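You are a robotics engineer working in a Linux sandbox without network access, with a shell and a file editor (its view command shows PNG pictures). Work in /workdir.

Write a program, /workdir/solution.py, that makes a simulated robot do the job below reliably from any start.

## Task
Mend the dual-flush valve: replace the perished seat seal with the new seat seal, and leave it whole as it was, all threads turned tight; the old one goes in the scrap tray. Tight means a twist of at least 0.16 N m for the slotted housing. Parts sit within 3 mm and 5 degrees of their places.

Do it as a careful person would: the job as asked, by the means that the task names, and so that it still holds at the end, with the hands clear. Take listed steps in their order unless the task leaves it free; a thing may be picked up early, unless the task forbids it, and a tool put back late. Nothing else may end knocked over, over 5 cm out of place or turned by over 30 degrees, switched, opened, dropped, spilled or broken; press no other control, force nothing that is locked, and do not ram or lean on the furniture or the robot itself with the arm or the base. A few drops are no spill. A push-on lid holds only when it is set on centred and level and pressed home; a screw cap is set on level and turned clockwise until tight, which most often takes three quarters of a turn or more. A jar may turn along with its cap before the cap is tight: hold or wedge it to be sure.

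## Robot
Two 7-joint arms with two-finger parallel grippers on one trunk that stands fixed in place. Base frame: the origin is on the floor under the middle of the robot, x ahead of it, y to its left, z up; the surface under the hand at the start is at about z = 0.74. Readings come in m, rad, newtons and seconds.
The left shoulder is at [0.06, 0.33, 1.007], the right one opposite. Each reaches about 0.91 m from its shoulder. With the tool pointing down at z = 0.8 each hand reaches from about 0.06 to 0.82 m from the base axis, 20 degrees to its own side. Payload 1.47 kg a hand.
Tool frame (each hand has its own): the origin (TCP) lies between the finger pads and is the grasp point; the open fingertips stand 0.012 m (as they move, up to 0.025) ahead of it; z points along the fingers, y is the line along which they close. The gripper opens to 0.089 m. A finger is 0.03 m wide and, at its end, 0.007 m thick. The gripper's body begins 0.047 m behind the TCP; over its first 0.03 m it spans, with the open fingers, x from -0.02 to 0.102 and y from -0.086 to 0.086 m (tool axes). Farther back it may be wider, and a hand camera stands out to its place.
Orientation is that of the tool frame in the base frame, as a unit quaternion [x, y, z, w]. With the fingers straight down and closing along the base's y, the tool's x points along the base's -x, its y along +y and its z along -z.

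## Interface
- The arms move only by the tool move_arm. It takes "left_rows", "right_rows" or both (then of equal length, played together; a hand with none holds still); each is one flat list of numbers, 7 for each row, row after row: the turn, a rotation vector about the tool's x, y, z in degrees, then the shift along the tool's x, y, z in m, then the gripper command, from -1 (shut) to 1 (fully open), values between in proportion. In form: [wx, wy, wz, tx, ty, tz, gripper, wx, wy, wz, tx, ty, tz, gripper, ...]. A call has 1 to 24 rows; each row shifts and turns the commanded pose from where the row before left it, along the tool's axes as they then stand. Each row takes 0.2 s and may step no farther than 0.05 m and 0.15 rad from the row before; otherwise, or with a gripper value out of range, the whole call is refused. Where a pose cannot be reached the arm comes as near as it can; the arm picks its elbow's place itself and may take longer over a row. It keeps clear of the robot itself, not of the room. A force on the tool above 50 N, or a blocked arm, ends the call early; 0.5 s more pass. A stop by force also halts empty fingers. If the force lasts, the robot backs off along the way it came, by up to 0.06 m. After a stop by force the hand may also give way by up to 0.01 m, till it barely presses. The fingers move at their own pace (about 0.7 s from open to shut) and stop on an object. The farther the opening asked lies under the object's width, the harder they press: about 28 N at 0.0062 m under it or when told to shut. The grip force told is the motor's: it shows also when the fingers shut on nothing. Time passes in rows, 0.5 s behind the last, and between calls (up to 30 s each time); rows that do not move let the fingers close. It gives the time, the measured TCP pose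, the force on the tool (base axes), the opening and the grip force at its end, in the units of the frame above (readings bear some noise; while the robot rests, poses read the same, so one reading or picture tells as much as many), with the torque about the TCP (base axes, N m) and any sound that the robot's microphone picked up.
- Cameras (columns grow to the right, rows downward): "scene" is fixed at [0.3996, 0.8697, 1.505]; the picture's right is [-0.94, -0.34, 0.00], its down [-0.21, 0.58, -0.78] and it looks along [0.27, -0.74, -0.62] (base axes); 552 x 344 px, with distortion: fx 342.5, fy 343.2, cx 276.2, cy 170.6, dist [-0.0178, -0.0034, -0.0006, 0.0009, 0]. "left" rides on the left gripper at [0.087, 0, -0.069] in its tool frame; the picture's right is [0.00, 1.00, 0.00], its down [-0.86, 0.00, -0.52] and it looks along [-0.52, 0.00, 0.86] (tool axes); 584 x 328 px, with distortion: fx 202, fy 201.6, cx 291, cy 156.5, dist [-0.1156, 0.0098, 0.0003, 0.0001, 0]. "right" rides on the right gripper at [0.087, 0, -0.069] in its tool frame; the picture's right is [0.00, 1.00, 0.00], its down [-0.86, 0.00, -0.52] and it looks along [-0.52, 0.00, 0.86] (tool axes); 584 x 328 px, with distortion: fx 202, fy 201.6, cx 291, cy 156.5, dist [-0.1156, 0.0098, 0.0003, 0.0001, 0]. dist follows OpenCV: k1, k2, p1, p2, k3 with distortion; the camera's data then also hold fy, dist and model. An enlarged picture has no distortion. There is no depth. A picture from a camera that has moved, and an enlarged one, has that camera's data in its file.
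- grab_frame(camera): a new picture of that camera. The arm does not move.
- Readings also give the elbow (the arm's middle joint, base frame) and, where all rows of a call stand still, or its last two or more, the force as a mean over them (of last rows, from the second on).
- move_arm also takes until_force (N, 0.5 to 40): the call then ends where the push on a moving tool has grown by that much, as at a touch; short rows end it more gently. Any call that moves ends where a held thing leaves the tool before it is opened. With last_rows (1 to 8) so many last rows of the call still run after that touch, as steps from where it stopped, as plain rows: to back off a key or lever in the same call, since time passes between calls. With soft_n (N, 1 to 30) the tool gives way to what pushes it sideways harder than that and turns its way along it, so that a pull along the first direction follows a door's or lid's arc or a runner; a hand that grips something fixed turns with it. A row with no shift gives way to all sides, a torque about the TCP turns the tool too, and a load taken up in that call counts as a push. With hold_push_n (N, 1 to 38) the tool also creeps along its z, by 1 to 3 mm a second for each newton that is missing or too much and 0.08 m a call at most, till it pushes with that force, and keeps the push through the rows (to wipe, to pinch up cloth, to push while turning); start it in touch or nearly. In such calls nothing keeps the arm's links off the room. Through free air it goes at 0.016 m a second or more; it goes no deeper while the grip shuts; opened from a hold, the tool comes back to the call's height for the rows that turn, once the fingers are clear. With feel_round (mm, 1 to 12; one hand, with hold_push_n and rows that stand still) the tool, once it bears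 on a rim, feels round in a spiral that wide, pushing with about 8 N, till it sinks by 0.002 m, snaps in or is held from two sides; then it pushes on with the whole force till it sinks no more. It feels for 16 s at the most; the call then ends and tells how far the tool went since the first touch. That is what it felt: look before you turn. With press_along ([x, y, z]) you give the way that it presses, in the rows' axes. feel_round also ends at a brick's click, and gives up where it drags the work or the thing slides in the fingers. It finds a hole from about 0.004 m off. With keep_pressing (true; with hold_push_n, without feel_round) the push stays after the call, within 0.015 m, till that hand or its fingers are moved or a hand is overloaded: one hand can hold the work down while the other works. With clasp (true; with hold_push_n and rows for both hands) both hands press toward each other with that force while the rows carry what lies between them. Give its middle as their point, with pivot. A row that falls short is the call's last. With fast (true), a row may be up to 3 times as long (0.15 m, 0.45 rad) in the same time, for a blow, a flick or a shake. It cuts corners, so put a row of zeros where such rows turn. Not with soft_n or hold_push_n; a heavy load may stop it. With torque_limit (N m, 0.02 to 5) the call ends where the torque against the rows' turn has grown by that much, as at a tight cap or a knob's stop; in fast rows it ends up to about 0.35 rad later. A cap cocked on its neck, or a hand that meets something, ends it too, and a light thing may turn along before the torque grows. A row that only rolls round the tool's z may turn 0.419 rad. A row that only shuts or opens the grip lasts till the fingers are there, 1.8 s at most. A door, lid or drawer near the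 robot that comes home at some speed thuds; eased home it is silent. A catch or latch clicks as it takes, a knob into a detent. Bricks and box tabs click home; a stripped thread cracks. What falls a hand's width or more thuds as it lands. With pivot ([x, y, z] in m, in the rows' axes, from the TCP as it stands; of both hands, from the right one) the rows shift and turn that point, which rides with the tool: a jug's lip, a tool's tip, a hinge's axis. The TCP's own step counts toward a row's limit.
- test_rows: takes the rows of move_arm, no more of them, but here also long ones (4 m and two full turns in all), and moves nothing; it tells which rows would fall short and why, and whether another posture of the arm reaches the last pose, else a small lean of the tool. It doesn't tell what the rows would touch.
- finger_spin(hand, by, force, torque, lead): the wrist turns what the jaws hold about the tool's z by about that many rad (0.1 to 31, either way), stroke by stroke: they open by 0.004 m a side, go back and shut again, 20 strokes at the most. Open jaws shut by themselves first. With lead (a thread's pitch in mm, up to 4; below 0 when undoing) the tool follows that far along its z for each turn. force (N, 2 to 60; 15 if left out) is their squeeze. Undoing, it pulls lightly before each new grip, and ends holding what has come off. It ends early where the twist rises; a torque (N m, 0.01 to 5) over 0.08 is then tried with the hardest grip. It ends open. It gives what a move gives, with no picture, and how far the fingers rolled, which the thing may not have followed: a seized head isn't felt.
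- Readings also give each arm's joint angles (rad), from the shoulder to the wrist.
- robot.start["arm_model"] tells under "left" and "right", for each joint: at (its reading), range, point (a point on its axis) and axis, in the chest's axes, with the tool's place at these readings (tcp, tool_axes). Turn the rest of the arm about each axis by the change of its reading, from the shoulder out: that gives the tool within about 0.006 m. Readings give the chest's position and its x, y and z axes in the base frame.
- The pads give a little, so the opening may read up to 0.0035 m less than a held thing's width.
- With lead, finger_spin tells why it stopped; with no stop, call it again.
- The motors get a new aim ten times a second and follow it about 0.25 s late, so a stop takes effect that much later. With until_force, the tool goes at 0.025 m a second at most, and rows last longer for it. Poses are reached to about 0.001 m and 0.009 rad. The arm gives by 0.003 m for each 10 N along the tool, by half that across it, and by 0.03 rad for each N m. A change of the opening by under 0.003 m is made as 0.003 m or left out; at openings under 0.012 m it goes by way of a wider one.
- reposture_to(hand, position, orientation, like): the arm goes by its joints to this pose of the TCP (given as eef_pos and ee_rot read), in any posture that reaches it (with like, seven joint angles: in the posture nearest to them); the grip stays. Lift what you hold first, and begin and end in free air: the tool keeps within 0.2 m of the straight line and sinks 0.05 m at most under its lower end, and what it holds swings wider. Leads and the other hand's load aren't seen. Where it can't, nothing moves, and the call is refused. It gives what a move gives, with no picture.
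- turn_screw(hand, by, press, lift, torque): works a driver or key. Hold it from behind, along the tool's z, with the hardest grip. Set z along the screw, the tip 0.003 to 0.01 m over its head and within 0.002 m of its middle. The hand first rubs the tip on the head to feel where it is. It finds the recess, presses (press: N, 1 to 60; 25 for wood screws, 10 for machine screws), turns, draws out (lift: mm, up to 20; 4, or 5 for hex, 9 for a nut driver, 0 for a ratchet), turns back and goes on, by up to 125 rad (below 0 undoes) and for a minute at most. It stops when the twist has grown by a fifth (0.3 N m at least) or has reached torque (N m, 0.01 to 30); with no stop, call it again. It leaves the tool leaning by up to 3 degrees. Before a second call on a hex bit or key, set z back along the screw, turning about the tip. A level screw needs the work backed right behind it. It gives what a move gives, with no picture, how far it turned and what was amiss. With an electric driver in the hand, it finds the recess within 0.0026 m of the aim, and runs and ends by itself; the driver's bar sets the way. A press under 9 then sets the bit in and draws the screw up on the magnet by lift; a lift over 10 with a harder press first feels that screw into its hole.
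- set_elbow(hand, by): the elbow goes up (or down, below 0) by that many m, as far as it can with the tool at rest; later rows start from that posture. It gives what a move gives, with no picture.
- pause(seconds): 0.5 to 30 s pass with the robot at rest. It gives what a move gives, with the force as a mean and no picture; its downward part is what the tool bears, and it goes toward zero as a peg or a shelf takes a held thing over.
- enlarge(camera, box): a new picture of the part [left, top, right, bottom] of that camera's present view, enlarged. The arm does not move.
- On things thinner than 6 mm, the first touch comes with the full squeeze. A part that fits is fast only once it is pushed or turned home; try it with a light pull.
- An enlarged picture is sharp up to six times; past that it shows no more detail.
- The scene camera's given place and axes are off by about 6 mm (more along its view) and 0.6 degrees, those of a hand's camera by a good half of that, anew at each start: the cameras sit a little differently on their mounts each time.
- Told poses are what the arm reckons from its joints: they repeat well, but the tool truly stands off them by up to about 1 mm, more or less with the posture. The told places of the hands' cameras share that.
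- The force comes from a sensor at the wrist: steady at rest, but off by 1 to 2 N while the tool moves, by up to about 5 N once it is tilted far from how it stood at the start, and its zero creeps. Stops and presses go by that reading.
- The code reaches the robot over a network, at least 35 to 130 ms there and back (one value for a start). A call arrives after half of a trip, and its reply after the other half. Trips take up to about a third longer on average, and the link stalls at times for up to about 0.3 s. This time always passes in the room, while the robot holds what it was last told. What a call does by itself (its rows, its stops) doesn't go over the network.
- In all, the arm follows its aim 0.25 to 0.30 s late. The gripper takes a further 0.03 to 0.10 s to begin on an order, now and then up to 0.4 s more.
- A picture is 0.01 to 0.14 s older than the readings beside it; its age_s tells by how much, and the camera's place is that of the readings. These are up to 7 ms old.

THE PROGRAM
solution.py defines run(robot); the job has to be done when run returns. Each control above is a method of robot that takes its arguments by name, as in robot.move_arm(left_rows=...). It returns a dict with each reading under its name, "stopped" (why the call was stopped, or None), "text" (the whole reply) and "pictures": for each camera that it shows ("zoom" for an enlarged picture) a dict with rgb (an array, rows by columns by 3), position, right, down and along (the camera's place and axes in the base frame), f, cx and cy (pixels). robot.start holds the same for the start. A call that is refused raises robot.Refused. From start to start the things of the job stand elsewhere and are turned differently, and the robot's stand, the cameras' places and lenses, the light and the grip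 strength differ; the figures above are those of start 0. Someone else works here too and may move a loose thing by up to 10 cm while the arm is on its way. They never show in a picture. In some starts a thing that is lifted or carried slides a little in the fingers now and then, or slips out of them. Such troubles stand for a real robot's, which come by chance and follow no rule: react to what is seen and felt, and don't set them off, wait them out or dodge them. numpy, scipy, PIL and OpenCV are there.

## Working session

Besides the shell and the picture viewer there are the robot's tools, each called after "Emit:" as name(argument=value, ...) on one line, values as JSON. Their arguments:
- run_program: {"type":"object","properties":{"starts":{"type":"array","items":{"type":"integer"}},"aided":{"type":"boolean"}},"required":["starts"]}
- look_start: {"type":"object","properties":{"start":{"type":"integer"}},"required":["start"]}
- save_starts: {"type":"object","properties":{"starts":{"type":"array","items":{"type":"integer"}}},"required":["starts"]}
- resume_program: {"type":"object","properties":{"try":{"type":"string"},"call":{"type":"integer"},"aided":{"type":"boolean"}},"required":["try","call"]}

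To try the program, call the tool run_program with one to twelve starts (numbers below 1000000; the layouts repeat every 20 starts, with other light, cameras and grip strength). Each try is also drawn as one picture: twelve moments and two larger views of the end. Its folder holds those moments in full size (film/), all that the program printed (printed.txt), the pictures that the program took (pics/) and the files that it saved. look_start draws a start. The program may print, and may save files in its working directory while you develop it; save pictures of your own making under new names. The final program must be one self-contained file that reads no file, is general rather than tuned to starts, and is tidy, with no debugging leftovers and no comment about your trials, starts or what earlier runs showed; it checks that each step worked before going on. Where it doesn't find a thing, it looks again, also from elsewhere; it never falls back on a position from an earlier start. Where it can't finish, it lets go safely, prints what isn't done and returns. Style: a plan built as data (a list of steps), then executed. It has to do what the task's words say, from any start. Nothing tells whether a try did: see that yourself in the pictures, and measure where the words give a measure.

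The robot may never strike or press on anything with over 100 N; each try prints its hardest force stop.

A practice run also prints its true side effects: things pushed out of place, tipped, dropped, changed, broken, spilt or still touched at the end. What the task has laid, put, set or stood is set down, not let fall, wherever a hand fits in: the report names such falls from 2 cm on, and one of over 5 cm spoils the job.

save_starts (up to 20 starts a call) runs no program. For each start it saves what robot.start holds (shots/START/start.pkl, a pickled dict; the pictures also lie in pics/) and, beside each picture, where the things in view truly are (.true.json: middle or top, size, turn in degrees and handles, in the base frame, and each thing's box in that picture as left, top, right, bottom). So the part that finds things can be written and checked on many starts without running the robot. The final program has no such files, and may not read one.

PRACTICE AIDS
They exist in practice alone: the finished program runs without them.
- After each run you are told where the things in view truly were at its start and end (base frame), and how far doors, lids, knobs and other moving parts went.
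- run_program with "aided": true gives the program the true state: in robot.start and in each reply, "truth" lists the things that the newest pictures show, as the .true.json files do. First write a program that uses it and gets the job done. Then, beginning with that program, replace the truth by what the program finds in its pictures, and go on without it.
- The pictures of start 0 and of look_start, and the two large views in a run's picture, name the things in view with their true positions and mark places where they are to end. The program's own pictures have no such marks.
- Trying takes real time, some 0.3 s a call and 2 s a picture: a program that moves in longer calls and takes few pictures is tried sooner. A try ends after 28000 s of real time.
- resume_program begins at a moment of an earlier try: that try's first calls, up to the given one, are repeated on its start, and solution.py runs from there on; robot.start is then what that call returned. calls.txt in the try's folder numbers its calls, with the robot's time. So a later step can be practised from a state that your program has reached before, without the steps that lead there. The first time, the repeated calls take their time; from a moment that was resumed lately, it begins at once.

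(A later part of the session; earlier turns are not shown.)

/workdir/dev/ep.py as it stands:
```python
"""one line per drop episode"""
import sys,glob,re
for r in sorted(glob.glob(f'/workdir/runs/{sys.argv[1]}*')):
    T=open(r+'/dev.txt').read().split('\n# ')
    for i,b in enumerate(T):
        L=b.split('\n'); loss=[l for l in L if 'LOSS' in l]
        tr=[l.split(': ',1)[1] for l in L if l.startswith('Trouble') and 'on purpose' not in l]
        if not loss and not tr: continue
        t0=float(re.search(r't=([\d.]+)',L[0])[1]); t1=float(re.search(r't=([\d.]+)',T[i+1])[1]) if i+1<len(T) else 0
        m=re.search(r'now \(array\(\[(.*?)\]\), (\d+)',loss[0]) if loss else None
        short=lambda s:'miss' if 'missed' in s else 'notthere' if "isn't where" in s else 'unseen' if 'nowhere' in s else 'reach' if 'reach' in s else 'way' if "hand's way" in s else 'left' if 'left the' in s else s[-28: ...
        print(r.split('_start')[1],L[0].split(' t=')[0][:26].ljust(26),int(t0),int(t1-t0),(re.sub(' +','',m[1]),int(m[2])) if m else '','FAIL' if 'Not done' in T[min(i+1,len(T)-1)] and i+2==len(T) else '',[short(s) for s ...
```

```bash
cd /workdir; python3 dev/ep.py 039 | cut -c1-175; echo; sed -n '/# press on/,/# take the hands/p' runs/039_start6/dev.txt | grep -v '^   !' | grep -vE 'spot|exam.*NONE' | cut -c1-150 | head -40
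```

```text
1 take off the housing       127 4178 ('0.04,-0.049,-0.711', 90) FAIL ['unseen', 'unseen', 'unseen', 'unseen', 'unseen', 'unseen', 'unseen']
10 take off the top cap       15 114 ('-0.061,0.014,0.033', 90)  ['miss']
10 take off the stop collar   130 97 ('-0.066,-0.053,0.026', 180)  ['left']
10 take off the housing       286 117 ('-0.135,-0.11,0.028', 90)  []
10 fit the new seal           557 137 ('-0.067,0.254,0.008', 11)  ['seal catches on its way down', 'left']
10 fit the float              746 126 ('-0.122,0.05,0.022', 90)  []
10 fit the stop collar        1028 92 ('-0.086,-0.101,0.008', 180)  ['miss']
11 take off the top cap       14 60 ('-0.102,-0.005,0.01', 0)  []
11 take off the stop collar   74 65 ('-0.055,-0.046,0.026', 0)  []
11 take off the ballast ring  229 67 ('-0.086,-0.111,0.005', 0)  []
11 fit the new seal           426 116 ('0.01,0.262,0.019', 25)  ['left']
11 fit the lift disc          542 223 ('-0.149,-0.192,0.007', 0)  ['miss']
11 fit the ballast ring       817 73 ('-0.199,-0.115,0.005', 180)  []
11 fit the housing            890 263 ('-0.209,-0.327,0.028', 90)  ['reach']
12 take off the ballast ring  163 62 ('-0.063,-0.136,0.006', 0)  []
12 lay the perished seal in t 299 71 ('-0.078,0.164,0.004', 0)  []
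12 fit the lift disc          419 75 ('-0.091,0.183,0.008', 0)  []
12 fit the float              494 127 ('-0.206,-0.573,0.023', 90)  []
13 take off the float         196 65 ('-0.223,-0.217,0.019', 0)  []
13 lay the perished seal in t 298 76 ('-0.063,-0.07,0.021', 0)  []
13 fit the new seal           383 126 ('0.048,0.146,0.003', 0)  [" seal isn't down on its seat"]
13 press on the top cap       802 120 ('-0.144,0.001,0.01', 0)  ['miss']
14 take off the ballast ring  164 402 ('-0.116,0.098,0.005', 0)  ['left']
14 fit the ballast ring       873 77 ('-0.141,0.115,0.005', 0)  []
15 fit the new seal           307 143 ('-0.037,0.128,0.008', 169)  ['seal catches on its way down']
15 fit the ballast ring       548 388 ('-0.149,0.11,0.018', 90)  []
2 take off the top cap       14 56 ('-0.101,-0.015,0.01', 0)  []
2 take off the housing       153 171 ('-0.209,0.181,0.028', 90)  ['reach', 'reach', 'reach', 'reach', 'reach', 'reach', 'reach', 'reach', 'reach', 'reach']
2 take off the ballast ring  325 59 ('-0.136,-0.015,0.005', 0)  []
2 fit the ballast ring       654 1447 ('-0.231,0.576,0.017', 90) FAIL ['way', 'notthere', 'he place of the ballast ring', 'notthere', 'notthere', 'notthere', 'notthere']
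3 take off the stop collar   44 607 ('-0.511,-0.242,-0.731', 180) FAIL ['unseen', 'unseen', 'unseen', 'unseen', 'unseen', 'unseen', 'unseen']
6 take off the housing       130 252 ('0.16,0.254,0.029', 90)  ['place of the slotted housing', 'left', 'reach', 'reach', 'reach', 'reach', 'reach', 'reach']
6 take off the lift disc     450 125 ('-0.071,0.166,0.008', 180)  []
6 fit the new seal           618 255 ('-0.004,0.176,0.004', 0)  [" seal isn't down on its seat", " seal isn't down on its seat", " seal isn't down on its seat", " seal isn't d
6 fit the ballast ring       969 71 ('-0.159,0.25,0.006', 0)  ['left']
6 fit the housing            1041 137 ('-0.067,0.182,0.029', 90)  []
6 press on the top cap       1275 535 ('-0.041,0.036,0.029', 0) FAIL ['way', 'notthere', 'notthere', 'notthere', 'notthere', 'miss', ' at the place of the top cap']
7 take off the top cap       15 140 ('-0.056,-0.021,0.029', 0)  ['notthere']
7 take off the housing       247 140 ('-0.212,-0.515,0.029', 90)  []
7 lay the perished seal in t 501 759 ('-0.016,-0.292,0.027', 117) FAIL ['way', 'way', 'way', 'notthere', 'way', 'notthere', 'way']
9 take off the top cap       14 161 ('-0.165,0.027,0.01', 180)  []
9 take off the float         324 114 ('-0.089,0.211,0.022', 90)  []
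9 take off the lift disc     438 67 ('-0.001,-0.001,0.096', 0)  []
9 lay the perished seal in t 505 123 ('-0.001,-0.001,0.084', 0)  []
9 fit the stop collar        940 84 ('-0.074,-0.022,0.026', 180)  ['miss']
9 press on the top cap       1024 77 ('-0.112,-0.03,0.01', 0)  []

# press on the top cap t=1275.7 call=883
  exam top cap t=1278.5 q=0.90 tilt=0.0 err=[-1.5, 1.7, -0.6] T=0 yaw=-76.0
  choose right pick at [-0.13  0.18] d 0.45 lean 42 swing 16 room 70.5 cost 0.0 spent 1
  near top cap t=1287.5 q=0.94 tilt=0.0 err=[-0.7, 0.3, 0.2] T=0 yaw=-76.0
  hand top cap t=1294.3 q=0.81 tilt=0.3 err=[-0.9, 0.5, 0.3] T=0 yaw=-75.0
     slide [0.0, -0.0, 0.2] gap 0.0304 gf 25.6
  DROP mode 0
Trouble while trying to press on the top cap: dropped on purpose
  LOSS top cap t 1301.6 hand at [-0.042  0.059  0.277] now (array([-0.041,  0.036,  0.029]), 0) True
  mouth g=0.80 q=0.85 shift [-0.3, -0.0, -0.0] err [0.3, 0.5, -0.3]
  exam top cap t=1307.8 q=0.88 tilt=0.0 err=[-1.8, 0.7, -1.3] T=0 yaw=-77.0
  choose right pick at [-0.05  0.04] d 0.5 lean -48 swing -134 room -11.6 cost 0.05 spent 1
  near top cap t=1321.5 q=0.92 tilt=0.0 err=[0.7, 0.3, -0.8] T=0 yaw=-77.0
Trouble while trying to press on the top cap: something is in the hand's way
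  mouth g=0.82 q=0.88 shift [-0.1, 0.0, -0.0] err [0.5, 0.6, -0.3]
  exam top cap t=1344.4 q=0.88 tilt=0.0 err=[-1.8, 0.6, -1.0] T=0 yaw=-77.0
  choose right pick at [-0.05  0.04] d 0.5 lean -48 swing -134 room -11.6 cost 0.05 spent 2
  near top cap t=1358.0 NONE true=([0.57, -0.304, 0.769], 0) seen=True
Trouble while trying to press on the top cap: the top cap isn't where it seemed to be
  mouth g=0.80 q=0.87 shift [-0.1, 0.3, -0.0] err [0.4, 0.9, -0.3]
  exam top cap t=1378.8 q=0.88 tilt=0.0 err=[-1.8, 1.4, -1.1] T=0 yaw=-77.0
  choose right pick at [-0.05  0.04] d 0.5 lean -48 swing -134 room -10.8 cost 0.05 spent 3
  near top cap t=1392.0 NONE true=([0.57, -0.304, 0.769], 0) seen=True
Trouble while trying to press on the top cap: the top cap isn't where it seemed to be
  mouth g=0.81 q=0.90 shift [-0.3, 0.1, -0.0] err [0.2, 0.7, -0.3]
  exam top cap t=1411.0 q=0.88 tilt=0.0 err=[-1.8, 1.3, -1.0] T=0 yaw=-77.0
  choose right pick at [-0.05  0.04] d 0.5 lean -48 swing -134 room -10.9 cost 0.05 spent 4
  near top cap t=1424.2 NONE true=([0.57, -0.304, 0.769], 0) seen=True
Trouble while trying to press on the top cap: the top cap isn't where it seemed to be
  mouth g=0.81 q=0.85 shift [-0.1, -0.2, -0.0] err [0.5, 0.4, -0.3]
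  exam top cap t=1443.4 q=0.87 tilt=0.0 err=[-2.3, 1.3, -0.8] T=0 yaw=-77.0
  exam top cap t=1459.5 q=0.26 tilt=90.0 err=[462.3, 513.4, -14.2] T=0 yaw=-77.0 ax=-6
  exam top cap t=1478.2 q=0.16 tilt=90.0 err=[467.1, 512.1, -13.3] T=0 yaw=-77.0 ax=15
  exam top cap t=1487.2 q=0.21 tilt=0.0 err=[513.0, 554.8, -18.3] T=0 yaw=-77.0
  exam top cap t=1525.8 q=0.42 tilt=90.0 err=[630.8, 480.1, -14.1] T=0 yaw=-77.0 ax=21
  exam top cap t=1532.8 q=0.49 tilt=90.0 err=[-269.8, 646.5, -13.5] T=0 yaw=-77.0 ax=95
  choose right pick at [-0.05  0.04] d 0.5 lean -48 swing -134 room -10.6 cost 0.05 spent 5
  near top cap t=1558.1 NONE true=([0.57, -0.304, 0.769], 0) seen=True
Trouble while trying to press on the top cap: the top cap isn't where it seemed to be
  mouth g=0.79 q=0.85 shift [0.1, -0.2, -0.0] err [0.7, 0.4, -0.3]
```

```bash
cd /workdir; sed -n '/# lay the per/,/# take the hands/p' runs/039_start7/dev.txt | grep -v '^   !' | grep -vE 'spot|mouth|  tray' | cut -c1-140 | head -30; echo ======; sed -n '/# fit the ballast/,/# take the hands/p' runs/039_start2/dev.txt | grep -v '^   !' | grep -vE 'spot|mouth|exam.*NONE' | cut -c1-140 | head -40
```

```text
# lay the perished seal in the scrap tray t=501.2 call=325
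  hand perished  t=522.0 q=0.89 tilt=4.6 err=[-1.4, 1.0, 1.1] T=3 yaw=-90.0
     slide [0.8, -0.0, 0.3] gap 0.0319 gf 10.4
  DROP mode 2
Trouble while trying to lay the perished seal in the scrap tray: dropped on purpose
  LOSS perished seat seal t 528.1 hand at [-0.022 -0.14   0.316] now (array([-0.016, -0.292,  0.027]), 117) True
  intray perished  t=547.8 NONE true=([0.595, -0.232, 0.767], 117) seen=True
  exam perished  t=557.9 NONE true=([0.595, -0.232, 0.767], 117) seen=True
  exam perished  t=566.4 NONE true=([0.595, -0.232, 0.767], 117) seen=True
  exam perished  t=573.2 NONE true=([0.595, -0.232, 0.767], 117) seen=True
  exam perished  t=576.7 q=0.63 tilt=90.0 err=[0.2, 2.9, -3.3] T=117 yaw=54.0 ax=34
  exam perished  t=581.1 NONE true=([0.595, -0.232, 0.767], 117) seen=True
  exam perished  t=581.1 NONE true=([0.595, -0.232, 0.767], 117) seen=True
  exam perished  t=590.7 NONE true=([0.595, -0.232, 0.767], 117) seen=True
  exam perished  t=593.2 NONE true=([0.595, -0.232, 0.767], 117) seen=True
  exam perished  t=605.5 NONE true=([0.595, -0.232, 0.767], 117) seen=True
  exam perished  t=608.0 NONE true=([0.595, -0.232, 0.767], 117) seen=True
  exam perished  t=610.8 NONE true=([0.595, -0.232, 0.767], 117) seen=True
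  exam perished  t=610.8 NONE true=([0.595, -0.232, 0.767], 117) seen=True
  exam perished  t=624.5 NONE true=([0.595, -0.232, 0.767], 117) seen=True
  exam perished  t=627.3 NONE true=([0.595, -0.232, 0.767], 117) seen=True
  exam perished  t=635.7 q=0.33 tilt=53.0 err=[243.1, -266.8, -2.5] T=117 yaw=54.0 ax=-1
  exam perished  t=637.6 NONE true=([0.595, -0.232, 0.767], 117) seen=True
  exam perished  t=647.7 NONE true=([0.595, -0.232, 0.767], 117) seen=True
  exam perished  t=647.7 NONE true=([0.595, -0.232, 0.767], 117) seen=True
  exam perished  t=651.6 NONE true=([0.595, -0.232, 0.767], 117) seen=True
  exam perished  t=661.2 q=0.23 tilt=90.0 err=[444.3, -163.4, -3.9] T=117 yaw=54.0 ax=31
  exam perished  t=672.2 NONE true=([0.595, -0.232, 0.767], 117) seen=True
  choose right pick at [-0.01 -0.28] d 0.56 lean 22 swing 142 room 1.8 cost 0.058 spent 1
  near perished  t=695.0 q=0.51 tilt=90.0 err=[2.9, 0.5, -4.4] T=117 yaw=54.0 ax=33
======
# fit the ballast ring t=654.4 call=475
  exam ballast r t=657.8 q=0.92 tilt=0.0 err=[-0.7, -0.5, 0.1] T=0 yaw=18.0
  choose right pick at [-0.17  0.1 ] d 0.54 lean 42 swing 16 room 19.5 cost 0.0 spent 1
  near ballast r t=666.1 q=0.93 tilt=0.0 err=[0.6, 0.5, -0.1] T=0 yaw=18.0
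  hand ballast r t=673.6 q=0.84 tilt=0.1 err=[1.1, -0.5, 0.3] T=0 yaw=18.0
     slide [-0.2, -0.0, 0.9] gap 0.0351 gf 27.5
  DROP mode 0
Trouble while trying to fit the ballast ring: dropped on purpose
  LOSS ballast ring t 680.3 hand at [-0.096  0.059  0.277] now (array([-0.231,  0.576,  0.017]), 90) True
  exam ballast r t=686.3 q=0.38 tilt=40.0 err=[3.9, -760.8, 16.9] T=90 yaw=-66.0 ax=-1
  exam ballast r t=700.8 q=0.46 tilt=0.0 err=[-27.8, -528.1, -11.7] T=90 yaw=-66.0
  exam ballast r t=708.5 q=0.52 tilt=0.0 err=[314.3, -832.7, -10.6] T=90 yaw=-66.0
  exam ballast r t=725.0 q=0.44 tilt=55.1 err=[482.3, -945.9, 0.5] T=90 yaw=-66.0 ax=-29
  exam ballast r t=761.1 q=0.36 tilt=90.0 err=[1093.0, -812.5, 0.3] T=90 yaw=-66.0 ax=53
  exam ballast r t=806.8 q=0.20 tilt=90.0 err=[1113.4, -790.4, 1.2] T=90 yaw=-66.0 ax=58
  exam ballast r t=814.8 q=0.41 tilt=88.5 err=[438.7, -862.6, 0.7] T=90 yaw=-66.0 ax=103
  exam ballast r t=871.2 q=0.42 tilt=0.0 err=[1345.4, -634.9, -13.1] T=90 yaw=-66.0
  exam ballast r t=898.8 q=0.44 tilt=90.0 err=[900.3, -498.2, 0.7] T=90 yaw=-66.0 ax=172
  exam ballast r t=911.9 q=0.29 tilt=51.9 err=[637.5, -556.4, 14.4] T=90 yaw=-66.0 ax=1
  exam ballast r t=931.2 q=0.42 tilt=0.0 err=[1328.5, -660.5, -12.2] T=90 yaw=-66.0
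  exam ballast r t=933.5 q=0.41 tilt=0.0 err=[1254.0, -638.1, -10.8] T=90 yaw=-66.0
  exam ballast r t=933.5 q=0.26 tilt=90.0 err=[957.4, -413.0, 0.3] T=90 yaw=-66.0 ax=39
  exam ballast r t=945.2 q=0.29 tilt=90.0 err=[-0.5, -0.4, 0.2] T=90 yaw=-66.0 ax=24
  exam ballast r t=959.2 q=0.37 tilt=90.0 err=[170.4, -135.8, 0.5] T=90 yaw=-66.0 ax=35
  choose right pick at [0.23 0.01] d 0.83 lean -48 swing 165 room 34.8 cost 0.05 spent 1
  near ballast r t=979.0 q=0.53 tilt=0.0 err=[-14.4, 895.9, -11.2] T=90 yaw=-66.0
Trouble while trying to fit the ballast ring: something is in the hand's way
  exam ballast r t=994.5 q=0.37 tilt=0.0 err=[439.0, -798.1, -9.9] T=90 yaw=-66.0
  exam ballast r t=1003.0 q=0.50 tilt=0.0 err=[-31.5, -528.4, -11.5] T=90 yaw=-66.0
  exam ballast r t=1018.8 q=0.40 tilt=90.0 err=[1097.3, -808.2, 0.4] T=90 yaw=-66.0 ax=54
  exam ballast r t=1043.9 q=0.41 tilt=90.0 err=[500.9, -851.7, 0.9] T=90 yaw=-66.0 ax=105
  exam ballast r t=1069.6 q=0.34 tilt=90.0 err=[-361.4, -31.2, 0.6] T=90 yaw=-66.0 ax=-11
  exam ballast r t=1111.6 q=0.33 tilt=90.0 err=[1130.8, -758.0, 0.3] T=90 yaw=-66.0 ax=55
  exam ballast r t=1144.9 q=0.35 tilt=90.0 err=[546.7, -647.2, 18.6] T=90 yaw=-66.0 ax=27
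  exam ballast r t=1153.3 q=0.38 tilt=0.0 err=[1366.5, -645.4, -10.4] T=90 yaw=-66.0
  exam ballast r t=1167.5 q=0.37 tilt=90.0 err=[895.8, -504.1, 0.5] T=90 yaw=-66.0 ax=-8
  exam ballast r t=1190.0 q=0.24 tilt=90.0 err=[110.4, -126.2, 0.2] T=90 yaw=-66.0 ax=100
  exam ballast r t=1204.3 q=0.49 tilt=0.0 err=[1335.9, -638.6, -11.1] T=90 yaw=-66.0
  exam ballast r t=1212.3 q=0.37 tilt=90.0 err=[170.0, -135.2, 0.5] T=90 yaw=-66.0 ax=34
  exam ballast r t=1223.3 q=0.41 tilt=0.0 err=[1326.6, -665.0, -12.1] T=90 yaw=-66.0
```

```bash
cd /workdir; ls; ls dev; cat dev/mk.sh; cat dev/p1.py
```

```text
__pycache__
dev
lay.py
m.png
m1.png
m2.png
pics
runs
shots
solution.py
start0
cache.pkl
cache.py
calls.py
collect.py
e1.py
e10.py
e11.py
e2.py
e3.py
e4.py
e5.py
e6.py
e7.py
e8.py
e9.py
ep.py
jo.py
joints.py
lib.py
lm.py
logmont.py
main.py
mk.sh
mkd.sh
mkr.py
mkx.py
mont.py
moved.py
off.py
p1.py
p1_v1.py
p1_v2.py
p1_v3.py
p2.py
p2_v1.py
p2_v2.py
p2_v3.py
seat.py
slides.py
snap.py
snd.py
st.py
sub.py
t1.py
t10.py
t11.py
t12.py
t2.py
t3.py
t4.py
t5.py
t6.py
t7.py
t8.py
t9.py
v1.py
v2.py
v3.py
v4.py
v5.py
v6.py
v7.py
v8.py
vis.py
wrap.py
x1.py
x10.py
x2.py
x3.py
x4.py
x5.py
x6.py
x7.py
x8.py
x9.py
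xh.py
cd /workdir; cat dev/p1.py dev/p2.py > dev/main.py; if [ "$1" = final ]; then cp dev/main.py solution.py; else cat dev/main.py dev/wrap.py > solution.py; fi; python3 -m py_compile solution.py && echo ok
"""Mend a dual-flush valve: strip it, swap its seat seal and build it up again.

Every loose part is a ring or a cup on the valve's upright tube. The hand carries each one leaning
forward and pinched near the fingers' lowest corner, so that the gripper's body passes the tube
and its camera sees the part side on. Parts are found by colour and then measured by laying their
outlines on the edges of the picture. Only the housing's thread is worked from above.
"""
import functools
import math
from dataclasses import dataclass, field

import cv2
import numpy as np
from scipy.ndimage import gaussian_filter1d
from scipy.spatial.transform import Rotation

# ---------------------------------------------------------------- geometry

UP = np.array([0.0, 0.0, 1.0])
UPSIDE_DOWN = np.diag([-1.0, 1.0, -1.0])


def unit(v):
    return v / np.maximum(np.linalg.norm(v, axis=-1, keepdims=True), 1e-12)


def spin(rotvec):
    return Rotation.from_rotvec(rotvec).as_matrix()


def ramp(x, zero, one):
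    return np.clip((x - zero) / (one - zero), 0.0, 1.0)


def apart(a, b):
    """The distance between places, heights left aside."""
    return np.linalg.norm((np.asarray(a) - b)[..., :2], axis=-1)


def at_height(points, z):
    moved = np.array(points, float)
    moved[..., 2] = z
    return moved


def turned(yaw):
    """A turn about the vertical (degrees), or one for each of several angles."""
    return spin(np.multiply.outer(np.radians(yaw), UP))


def tool_axes(yaw, lean):
    """The fingers point down, leaning forward by lean towards the heading yaw (degrees)."""
    return turned(yaw) @ spin([0, -math.radians(lean), 0]) @ UPSIDE_DOWN


def level_axes(axes):
    """Ahead, sideways and up, for a tool whose fingers close level."""
    side = unit(axes[:, 1] * [1, 1, 0])
    return np.column_stack([np.cross(side, UP), side, UP])


def lattice(*spans):
    """All combinations of the (first, last, step) spans, one to a row."""
    ticks = [np.arange(first, last + step / 2, step) for first, last, step in spans]
    return np.stack(np.meshgrid(*ticks, indexing="ij"), -1).reshape(-1, len(spans))


@dataclass
class Fix:
    """Where a thing is: its origin, its axes, and the share of its edges that a picture bears out."""
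    base: np.ndarray
    axes: np.ndarray = field(default_factory=lambda: np.eye(3))
    quality: float = 0.0
    points: int = 0         # on those edges

    @property
    def axis(self):
        return self.axes[:, 2]

    @property
    def tilt(self):
        return math.degrees(math.acos(np.clip(self.axis[2], -1, 1)))

    @property
    def on_end(self):
        return abs(self.axis[2]) > 0.96


@dataclass(frozen=True)
class Shape:
    """Coaxial drums (radius, bottom, top, rounding below, rounding above).

    A rounding of None marks an end that runs on into something else and so has no edge.
    Given the radii of the bores at both ends, it shows the edges within its outline too."""
    drums: tuple
    bores: tuple = ()

    @property
    def radius(self):
        return max(drum[0] for drum in self.drums)

    @property
    def height(self):
        return max(drum[2] for drum in self.drums)

    def middle(self, fix):
        return fix.base + self.height / 2 * fix.axis

    def sole(self, axis):
        """How far its lowest point lies under its middle when its axis points this way."""
        across = math.sqrt(max(0.0, 1 - axis[2] ** 2))
        return max(drum[0] * across + (self.height / 2 - level) * axis[2] for drum in self.drums for level in drum[1:3])

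    def footing(self, fix):
        """The point under its middle, at the height of its lowest point."""
        return self.middle(fix) - self.sole(fix.axis) * UP

    def resting(self, footing, axes):
        """Its base when it rests on this footing."""
        return footing + self.sole(axes[:, 2]) * UP - self.height / 2 * axes[:, 2]

    def edges(self, base, axes, eye, count=14):
        """Points on the outline seen from eye, their tangents, their outward sides, which are in sight."""
        axis, base = axes[:, 2], np.asarray(base, float)[..., None, :]
        height = np.sum((eye - base) * axis, -1, keepdims=True)
        across = eye - base - height * axis
        span = np.maximum(np.linalg.norm(across, axis=-1, keepdims=True), 1e-9)
        near, side = across / span, np.cross(axis, across / span)
        steps = ((np.arange(count) + 0.5) / count)[:, None]
        found = []

        def radial(angle):
            return np.cos(angle) * near + np.sin(angle) * side

        def add(points, tangents, outward, swell=0.0):
            normals = unit(np.cross(tangents, points - eye))
            normals *= np.where(np.sum(normals * outward, -1, keepdims=True) < 0, -1, 1)
            found.append((points + swell * normals, tangents + 0 * points, normals))

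        for radius, low, high, soft_low, soft_high in self.drums:
            limb = np.arccos(np.minimum(radius / span, 1.0))
            near_arc, far_arc = (2 * steps - 1) * limb, limb + steps * 2 * (np.pi - limb)
            for level, soft, sign in ((low, soft_low, -1), (high, soft_high, 1)):
                if soft is not None:
                    facing = (height - level) * sign / span
                    out = radial(np.where(facing > 0, far_arc, near_arc))
                    add(base + (radius - soft) * out + (level - sign * soft) * axis,
                        np.cross(axis, out), out + sign * axis, soft)
                    if self.bores and soft < 0.001 and np.all(facing > 0.2):
                        out = radial(near_arc)
                        rim = base + (radius - soft / 2) * out + (level - sign * soft / 2) * axis
                        add(rim, np.cross(axis, out), out)
            if high - low > 0.002:
                levels = np.linspace(low + (soft_low or 0), high - (soft_high or 0),
                                     2 + min(count, int((high - low) * count / 0.04)))
                for out in (radial(limb), radial(-limb)):
                    add(base + radius * out + (levels[1:, None] + levels[:-1, None]) / 2 * axis, axis, out)
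        for bore, level, sign in zip(self.bores, (0.0, self.height), (-1, 1)):
            if bore and np.all((height - level) * sign > 0.2 * span):
                out = radial(np.concatenate([steps, steps + 1]) * np.pi)
                add(base + bore * out + level * axis, np.cross(axis, out), -out)
        points, tangents, normals = (np.concatenate(group, -2) for group in zip(*found))
        return points, tangents, normals, ~self.hides(points + 0.0005 * normals - base, axis, eye - base)

    def hides(self, points, axis, eye):
        """Which of the points one of the drums hides from eye."""
        hidden = np.zeros(points.shape[:-1], bool)
        if len(self.drums) == 1:
            return hidden
        rays = eye - points
        rise, level = rays @ axis + 1e-12, points @ axis
        flat_points, flat_rays = points - level[..., None] * axis, rays - rise[..., None] * axis
        closest = -np.sum(flat_points * flat_rays, -1) / np.sum(flat_rays ** 2, -1)
        for radius, low, high, soft_low, soft_high in self.drums:
            soft = 0.3 * max(soft_low or 0, soft_high or 0)
            ends = (np.array([low + soft, high - soft]) - level[..., None]) / rise[..., None]
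            enter, leave = np.maximum(ends.min(-1), 0), ends.max(-1)
            within = flat_points + np.clip(closest, enter, leave)[..., None] * flat_rays
            hidden |= (leave > enter) & (np.linalg.norm(within, axis=-1) < radius - soft)
        return hidden


@dataclass(frozen=True)
class Squashed:
    """A rubber shape pressed to a share of its width along its y."""
    shape: Shape
    share: float

    def edges(self, base, axes, eye, count=14):
        stretch = axes @ np.diag([self.share ** -0.5, self.share, 1]) @ axes.T
        origin, undo = np.asarray(base)[..., None, :], np.linalg.inv(stretch)
        points, tangents, normals, seen = self.shape.edges(base, axes, origin + (eye - origin) @ undo, count)
        return origin + (points - origin) @ stretch, unit(tangents @ stretch), unit(normals @ undo), seen


class OpenFingers:
    """The straight edges of the wide open fingers as their own camera sees them, in the tool's axes."""
    # Each edge of the finger on the +y side: its two ends and its outward side, in mm.
    LINES = np.array([[[14.5, 52.6, 9.0], [14.5, 52.6, -3.5], [0, 1, 0]],
                      [[14.5, 53.4, -7.0], [14.5, 53.4, -16.0], [0, 1, 0]],
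                      [[14.5, 47.2, 10.7], [14.5, 50.7, 10.7], [0, 0, 1]],
                      [[10.0, 44.75, 10.8], [-10.0, 44.75, 10.8], [0, -1, 0]],
                      [[-14.5, 44.4, 6.0], [-14.5, 44.4, -22.0], [0, -1, 0]]]) / 1000

    def edges(self, base, axes, eye, count=10):
        lines = np.concatenate([self.LINES, self.LINES * [1, -1, 1]]) @ axes.T
        first, last, outward = np.repeat(lines, count, 0).transpose(1, 0, 2)
        steps = np.tile(np.linspace(0, 1, count), len(lines))[:, None]
        points = np.asarray(base)[..., None, :] + first + steps * (last - first)
        normals = unit(np.cross(last - first, points - eye))
        normals *= np.where(np.sum(normals * outward, -1, keepdims=True) < 0, -1, 1)
        return points, unit(last - first) + 0 * points, normals, np.ones(points.shape[:-1], bool)


# ---------------------------------------------------------------- pictures

GAMMA = 2.2
# Each colour: its hue's middle and half width (degrees), its least and most saturation.
COLOURS = {"blue": (217, 20, 0.40, 2.0), "yellow": (48, 14, 0.45, 2.0), "green": (132, 25, 0.34, 2.0),
           "red": (2, 11, 0.42, 2.0), "orange": (16, 9, 0.45, 2.0), "brown": (32, 22, 0.22, 0.66)}


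def sample(image, uv):
    """The image's values at an array of pixel places."""
    flat = uv.reshape(-1, 2).astype(np.float32)
    padded = np.resize(flat, (len(flat) // 1024 + 1, 1024, 2))
    values = cv2.remap(image, padded, None, cv2.INTER_LINEAR, borderMode=cv2.BORDER_REPLICATE)
    return values.reshape(-1, *image.shape[2:])[:len(flat)].reshape(*uv.shape[:-1], *image.shape[2:])


class View:
    """A picture, with the place and the axes (right, down, along) of its camera."""

    def __init__(self, picture, eye=None, axes=None):
        self.picture, self.rgb = picture, picture["rgb"].astype(np.float32)
        self.eye = np.array(picture["position"]) if eye is None else eye
        self.axes = np.column_stack([picture[k] for k in ("right", "down", "along")]) if axes is None else axes
        self.focal = np.array([picture["f"], picture.get("fy", picture["f"])])
        self.middle = np.array([picture["cx"], picture["cy"]])
        self.lens = picture.get("dist", np.zeros(5))
        self.size = np.array(self.rgb.shape[1::-1])
        self.grain = max(1.0, picture["f"] / 260)  # pixels to the finest step worth looking at
        self.smooth = cv2.GaussianBlur(self.rgb, (0, 0), 0.6 * self.grain)
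        self.tint = functools.lru_cache(self.tint)

    def project(self, points):
        local = (np.asarray(points) - self.eye) @ self.axes
        x, y = np.moveaxis(local[..., :2] / np.maximum(local[..., 2:], 1e-3), -1, 0)
        k1, k2, p1, p2, k3 = self.lens
        r2 = np.minimum(x * x + y * y, 6.0)
        k = 1 + r2 * (k1 + r2 * (k2 + r2 * k3))
        bent = [x * k + 2 * p1 * x * y + p2 * (r2 + 2 * x * x), y * k + 2 * p2 * x * y + p1 * (r2 + 2 * y * y)]
        return np.stack(bent, -1) * self.focal + self.middle

    def shows(self, uv, margin=2):
        return np.all((uv >= margin) & (uv <= self.size - 1 - margin), axis=-1)

    def tint(self, colour):
        """How well each pixel suits a colour, from 0 to 1."""
        hue, saturation, value = np.moveaxis(cv2.cvtColor(self.smooth / 255, cv2.COLOR_RGB2HSV), -1, 0)
        if colour in ("grey", "table"):
            red, green, blue = np.moveaxis(np.log(self.smooth + 3), -1, 0)
            greenness = green - (red + blue) / 2
            bare = (greenness > 0.1) & (saturation < 0.33) & (value > 0.18)
            usual = float(np.median(greenness[bare])) if bare.mean() > 0.05 else 0.16
            likeness = (ramp(greenness, usual - 0.035, usual - 0.085) * ramp(greenness, -0.12, -0.06)
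                        if colour == "grey" else ramp(np.abs(greenness - usual), 0.09, 0.06))
            return likeness * ramp(saturation, 0.38, 0.3) * ramp(value, 0.12, 0.2)
        middle, width, least, most = COLOURS[colour]
        return (ramp(np.abs((hue - middle + 180) % 360 - 180), width + 3, width - 3) * ramp(value, 0.02, 0.06)
                * ramp(saturation, least - 0.08, least + 0.08) * ramp(saturation, most + 0.05, most - 0.05))


def match(view, shape, colour, bases, axes=np.eye(3), slack=0.002):
    """The one of the bases at which the shape stands out best, by colour or else by plain contrast."""
    image, scores = view.tint(colour) if colour else view.smooth, []

    def change(points, way):
        return sample(image, view.project(points - slack * way)) - sample(image, view.project(points + slack * way))

    for some in np.array_split(bases, len(bases) // 1500 + 1):
        points, tangents, normals, seen = shape.edges(some, axes, view.eye, 8)
        step = change(points, normals)
        if not colour:
            step = ramp(np.linalg.norm(step, axis=-1) - np.linalg.norm(change(points, tangents), axis=-1), 4, 30)
        counted = seen & view.shows(view.project(points + slack * normals))
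        scores.append(np.sum(step * counted, -1) / np.maximum(counted.sum(-1), 0.7 * seen.sum(-1) + 1e-6))
    scores = np.concatenate(scores)
    close = (scores > scores.max() - 0.03) & (np.linalg.norm(bases - bases[scores.argmax()], axis=1) < 4 * slack)
    return Fix(bases[close].mean(0), axes, float(scores.max()))


def feel_edges(view, points, tangents, reach):
    """For each model point: its pixel, its normal, how far along that the picture's edge lies, its weight."""
    uv = view.project(points)
    along = unit(view.project(points + 1e-4 * tangents) - uv)
    out = along[:, ::-1] * [1, -1]
    steps = np.arange(-int(2 * reach + 8), int(2 * reach + 8) + 1) * 0.5
    grid = steps[None, :, None, None] * out[:, None, None] + np.array([[-1], [0], [1]]) * along[:, None, None]
    profile = sample(view.rgb, uv[:, None, None] + view.grain * grid).mean(2)
    # An edge is chosen as the eye would see it, but placed in linear light, where blur doesn't shift it.
    strength, sharp = (2 * np.linalg.norm(gaussian_filter1d(values, 1.4, axis=1, order=1), axis=-1)
                       for values in (profile, (profile / 255) ** GAMMA))
    peaks = (strength >= np.roll(strength, 1, 1)) & (strength > np.roll(strength, -1, 1)) & (np.abs(steps) <= reach)
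    merit = peaks * np.sqrt(strength) * np.exp(-0.5 * (steps / (0.6 * reach)) ** 2)
    each, best = np.arange(len(uv)), np.clip(merit.argmax(1), 2, len(steps) - 3)
    weight = ramp(strength[each, best], 1.5, 6.0) * (merit.max(1) > 0)
    best += np.argmax([sharp[each, best + k] for k in (-1, 0, 1)], 0) - 1
    before, peak, after = (sharp[each, best + k] for k in (-1, 0, 1))
    fine = np.clip(0.5 * (before - after) / np.minimum(before - 2 * peak + after, -1e-9), -0.7, 0.7)
    return uv, out, steps[best] + 0.5 * fine, weight


def fit(view, shape, guess, shifts, turns=(0, 0, 0), prior=None):
    """Shift and turn a shape until its edges lie on those of the picture.

    shifts (m) and turns (degrees) tell how far it may lie from the prior, along the prior's axes."""
    prior = prior or guess
    spread = np.maximum(np.r_[shifts, np.radians(turns)], 1e-7)
    frame, base, axes = prior.axes, guess.base, guess.axes
    for reach in (4, 3, 2.5, 2, 1.5, 1.5):
        points, tangents, _, seen = shape.edges(base, axes, view.eye)
        seen &= view.shows(view.project(points), 3 * view.grain)
        if seen.sum() < 10:
            return Fix(base, axes)
        points = points[seen]
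        uv, out, miss, weight = feel_edges(view, points, tangents[seen], reach)
        moves = list(frame.T) + [np.cross(turn, points - base) for turn in frame.T]
        slope = np.stack([np.sum((view.project(points + 1e-5 * move) - uv) * out, -1) for move in moves], -1)
        slope *= spread / (1e-5 * view.grain)
        twist = Rotation.from_matrix(axes @ frame.T).as_rotvec()
        off, step = np.r_[(base - prior.base) @ frame, twist @ frame] / spread, np.zeros(6)
        for width in np.array([0.7, 0.45, 0.3, 0.25]) * reach:
            trust = weight / (1 + ((miss - slope @ step) / width) ** 2) ** 2
            step = np.linalg.solve(slope.T @ (slope * trust[:, None]) + np.eye(6), slope.T @ (trust * miss) - off)
        base, axes = base + frame @ (step * spread)[:3], spin(frame @ (step * spread)[3:]) @ axes
    lengths = np.sort(np.linalg.norm(uv[:, None] - uv, axis=-1), axis=1)[:, 1:3].mean(1)
    quality = np.average(weight * (np.abs(miss - slope @ step) < 0.8), weights=lengths)
    return Fix(base, axes, float(quality), len(points))


def best_fit(view, shape, guess, shifts, turns=(0, 0, 0), prior=None):
    """The best of several fits begun a little apart, since a highlight can draw one astray."""
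    nudges = np.array([[0, 0, 0], [0, 0, 0.002], [0, 0, -0.002], [0.003, 0, 0], [-0.003, 0, 0]])
    fits = [fit(view, shape, Fix(guess.base + guess.axes @ nudge, guess.axes), shifts, turns, prior or guess)
            for nudge in nudges]
    return max(fits, key=lambda found: found.quality - 0.03 * (found is not fits[0]))


# ---------------------------------------------------------------- the valve's parts

@dataclass(frozen=True)
class Part:
    name: str
    colour: str
    shape: Shape
    seat: float            # the height of its bottom on the valve, from the tube's top
    width: float           # where it is pinched
    pinch: float           # the height of the fingers' lowest corner over its bottom
    bores: tuple           # the radii of its openings below and on top
    grip: float = 0.0      # the opening asked for to hold it; the fingers shut fully on all but rubber
    rights: float = 16     # the tilt (degrees) from which it surely falls back on its bottom

    @property
    def opening(self):
        return 2 * self.shape.radius + 0.017

    @property
    def grey(self):
        return self.colour == "grey"

    @property
    def rubber(self):
        return self.grip > 0

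    @property
    def one_way(self):
        """Whether its ends differ, so that it can be upside down."""
        return len(self.shape.drums) > 1 or self.bores[0] != self.bores[1]

    @property
    def ends(self):
        """Its axes on either end, as far as they differ."""
        return [np.eye(3), UPSIDE_DOWN] if self.one_way else [np.eye(3)]

    def tilted(self, tilts, step):
        """Its axes at these tilts, pointing every way, as far as they differ (degrees)."""
        return [turned(yaw) @ spin([0, math.radians(tilt), 0]) for tilt in tilts for yaw in range(0, 360, step)
                if self.one_way or (tilt, yaw) < (90, 180)]

    @property
    def bored(self):
        return Shape(self.shape.drums, self.bores)

    def flipped(self, fix):
        """The pose with its ends changed over."""
        return Fix(fix.base + self.shape.height * fix.axis, fix.axes @ UPSIDE_DOWN, fix.quality)

    def leans(self, fix):
        """Whether it is tipped off its end or its side by enough to matter."""
        return abs((fix.tilt + 45) % 90 - 45) > min(10, 0.4 / self.shape.height)


def drum(radius, height, rounding=0.0005):
    return Shape(((radius, 0.0, height, 0.0005, rounding),))


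CAP = Part("top cap", "blue", drum(0.0155, 0.022, 0.003), -0.016, 0.031, 0.002, (0.0117, 0.0))
COLLAR = Part("stop collar", "yellow", drum(0.019, 0.018), -0.054, 0.038, 0.0015, (0.012, 0.012))
HOUSING = Part("slotted housing", "grey", Shape(((0.029, 0.034, 0.12, None, 0.0055), (0.0296, 0.0, 0.018, 0.0, None))),
               -0.169, 0.058, 0.078, (0.026, 0.0125))
RING = Part("ballast ring", "grey", drum(0.018, 0.012), -0.094, 0.036, 0.0015, (0.0125, 0.0125))
FLOAT = Part("half-flush float", "green", drum(0.0225, 0.04), -0.134, 0.045, 0.008, (0.012, 0.012))
DISC = Part("lift disc", "red", Shape(((0.023, 0.0, 0.006, 0.0005, 0.0005), (0.016, 0.006, 0.016, None, 0.0005))),
            -0.150, 0.032, 0.0075, (0.012, 0.012), rights=71)
OLD_SEAL = Part("perished seat seal", "brown", drum(0.024, 0.008), -0.158, 0.048, -0.006, (0.015, 0.015), 0.027)
NEW_SEAL = Part("new seat seal", "orange", drum(0.024, 0.008), -0.158, 0.048, -0.006, (0.015, 0.015), 0.034)

TUBE = Shape(((0.011, -0.03, 0.0, None, 0.0005),))
TUBE_MOUTH = Shape(TUBE.drums, (0.0, 0.009))
VALVE_HEAD = Shape(((0.0155, -0.016, 0.006, 0.0005, 0.003), (0.011, -0.036, -0.016, None, None),
                    (0.019, -0.054, -0.036, 0.0005, 0.0005)))
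RING_FACE = Shape(((0.018, 0.0115, 0.012, 0.0, 0.0),), (0.0, 0.0125))   # its sides only mirror their surroundings
TRAY = drum(0.07, 0.035, 0.003)

TABLE = 0.74
TUBE_HEIGHT = 0.239     # of its top over the table
PLATE = 0.018           # of the stand's plate
PEDESTAL = 0.016        # of the new seal's bottom
THREAD_PITCH = 0.0025
THREAD_TURN = 735       # degrees from tight to free
STROKE = 245            # degrees that the wrist turns the housing in one grip
TIGHT = 0.27            # N m


# ---------------------------------------------------------------- making out a lying part

def guess_at(view, part, footings, axes, slack):
    """The one of the footings on which a part with these axes stands out best."""
    shape, bases = part.shape, part.shape.resting(footings, axes)
    if len(bases) > 2000:
        radius, _, top = shape.drums[0][:3]
        probes = [axes @ [0, radius - 0.004, top - 0.002], shape.height / 2 * axes[:, 2] + (radius - 0.003) * UP]
        spots = view.project(bases[:, None] + probes)
        liking = np.max(sample(view.tint(part.colour), spots) * view.shows(spots), -1)
        bases = bases[np.argsort(-liking)[:int(np.clip(np.sum(liking > 0.3), 1, 16000))]]
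    if part is RING and abs(axes[2, 2]) > 0.8:
        return match(view, RING_FACE, None, bases, axes, 0.002)
    return match(view, shape, part.colour, bases, axes, slack + 0.03 * shape.height * (abs(axes[2, 2]) < 0.99))


def guesses(view, part, footings, poses, slack):
    """A guess for each of the poses, the best first."""
    return sorted((guess_at(view, part, footings, axes, slack) for axes in poses), key=lambda fix: -fix.quality)


def best_pose(view, shape, resting, tipping, last):
    """The pose that the picture's edges bear out best, from guesses that may only turn and others that may tip too.

    One that points the same way as the last known pose has the benefit of the doubt."""
    def merit(fix):
        return fix.points * (fix.quality - 0.42) * (1.5 if fix.axis @ last.axis > 0.8 else 1.0)

    def best(starts, tips):
        fits = [best_fit(view, shape, guess, 0.006 - 0.003 * np.abs(guess.axes[2]),
                         [10, 10, 0] if tips else 8 * np.abs(guess.axes[2]))
                for guess in starts if guess.quality > 0.35]
        return max(fits, key=merit, default=Fix(np.zeros(3)))

    rests = best(resting, False)
    leans = best(tipping, True) if rests.quality < 0.72 else rests
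    return leans if not resting or leans.quality > max(rests.quality + 0.1, 0.78) else rests


def make_out(view, part, footings, last):
    """How a part lies on one of the footings; None if the view doesn't show it there."""
    ends = guesses(view, part, footings, part.ends, 0.002)
    sides = guesses(view, part, footings, part.tilted([90], 10), 0.002)
    sides = [guess for guess in sides if guess.quality > sides[0].quality - 0.1]
    aslant = guesses(view, part, footings, part.tilted([20, 40, 60, 120, 140, 160], 30), 0.002)[:4]
    found = best_pose(view, part.bored, ends + sides, aslant + sides[:2], last)
    return found if found.quality > 0.6 else None
```

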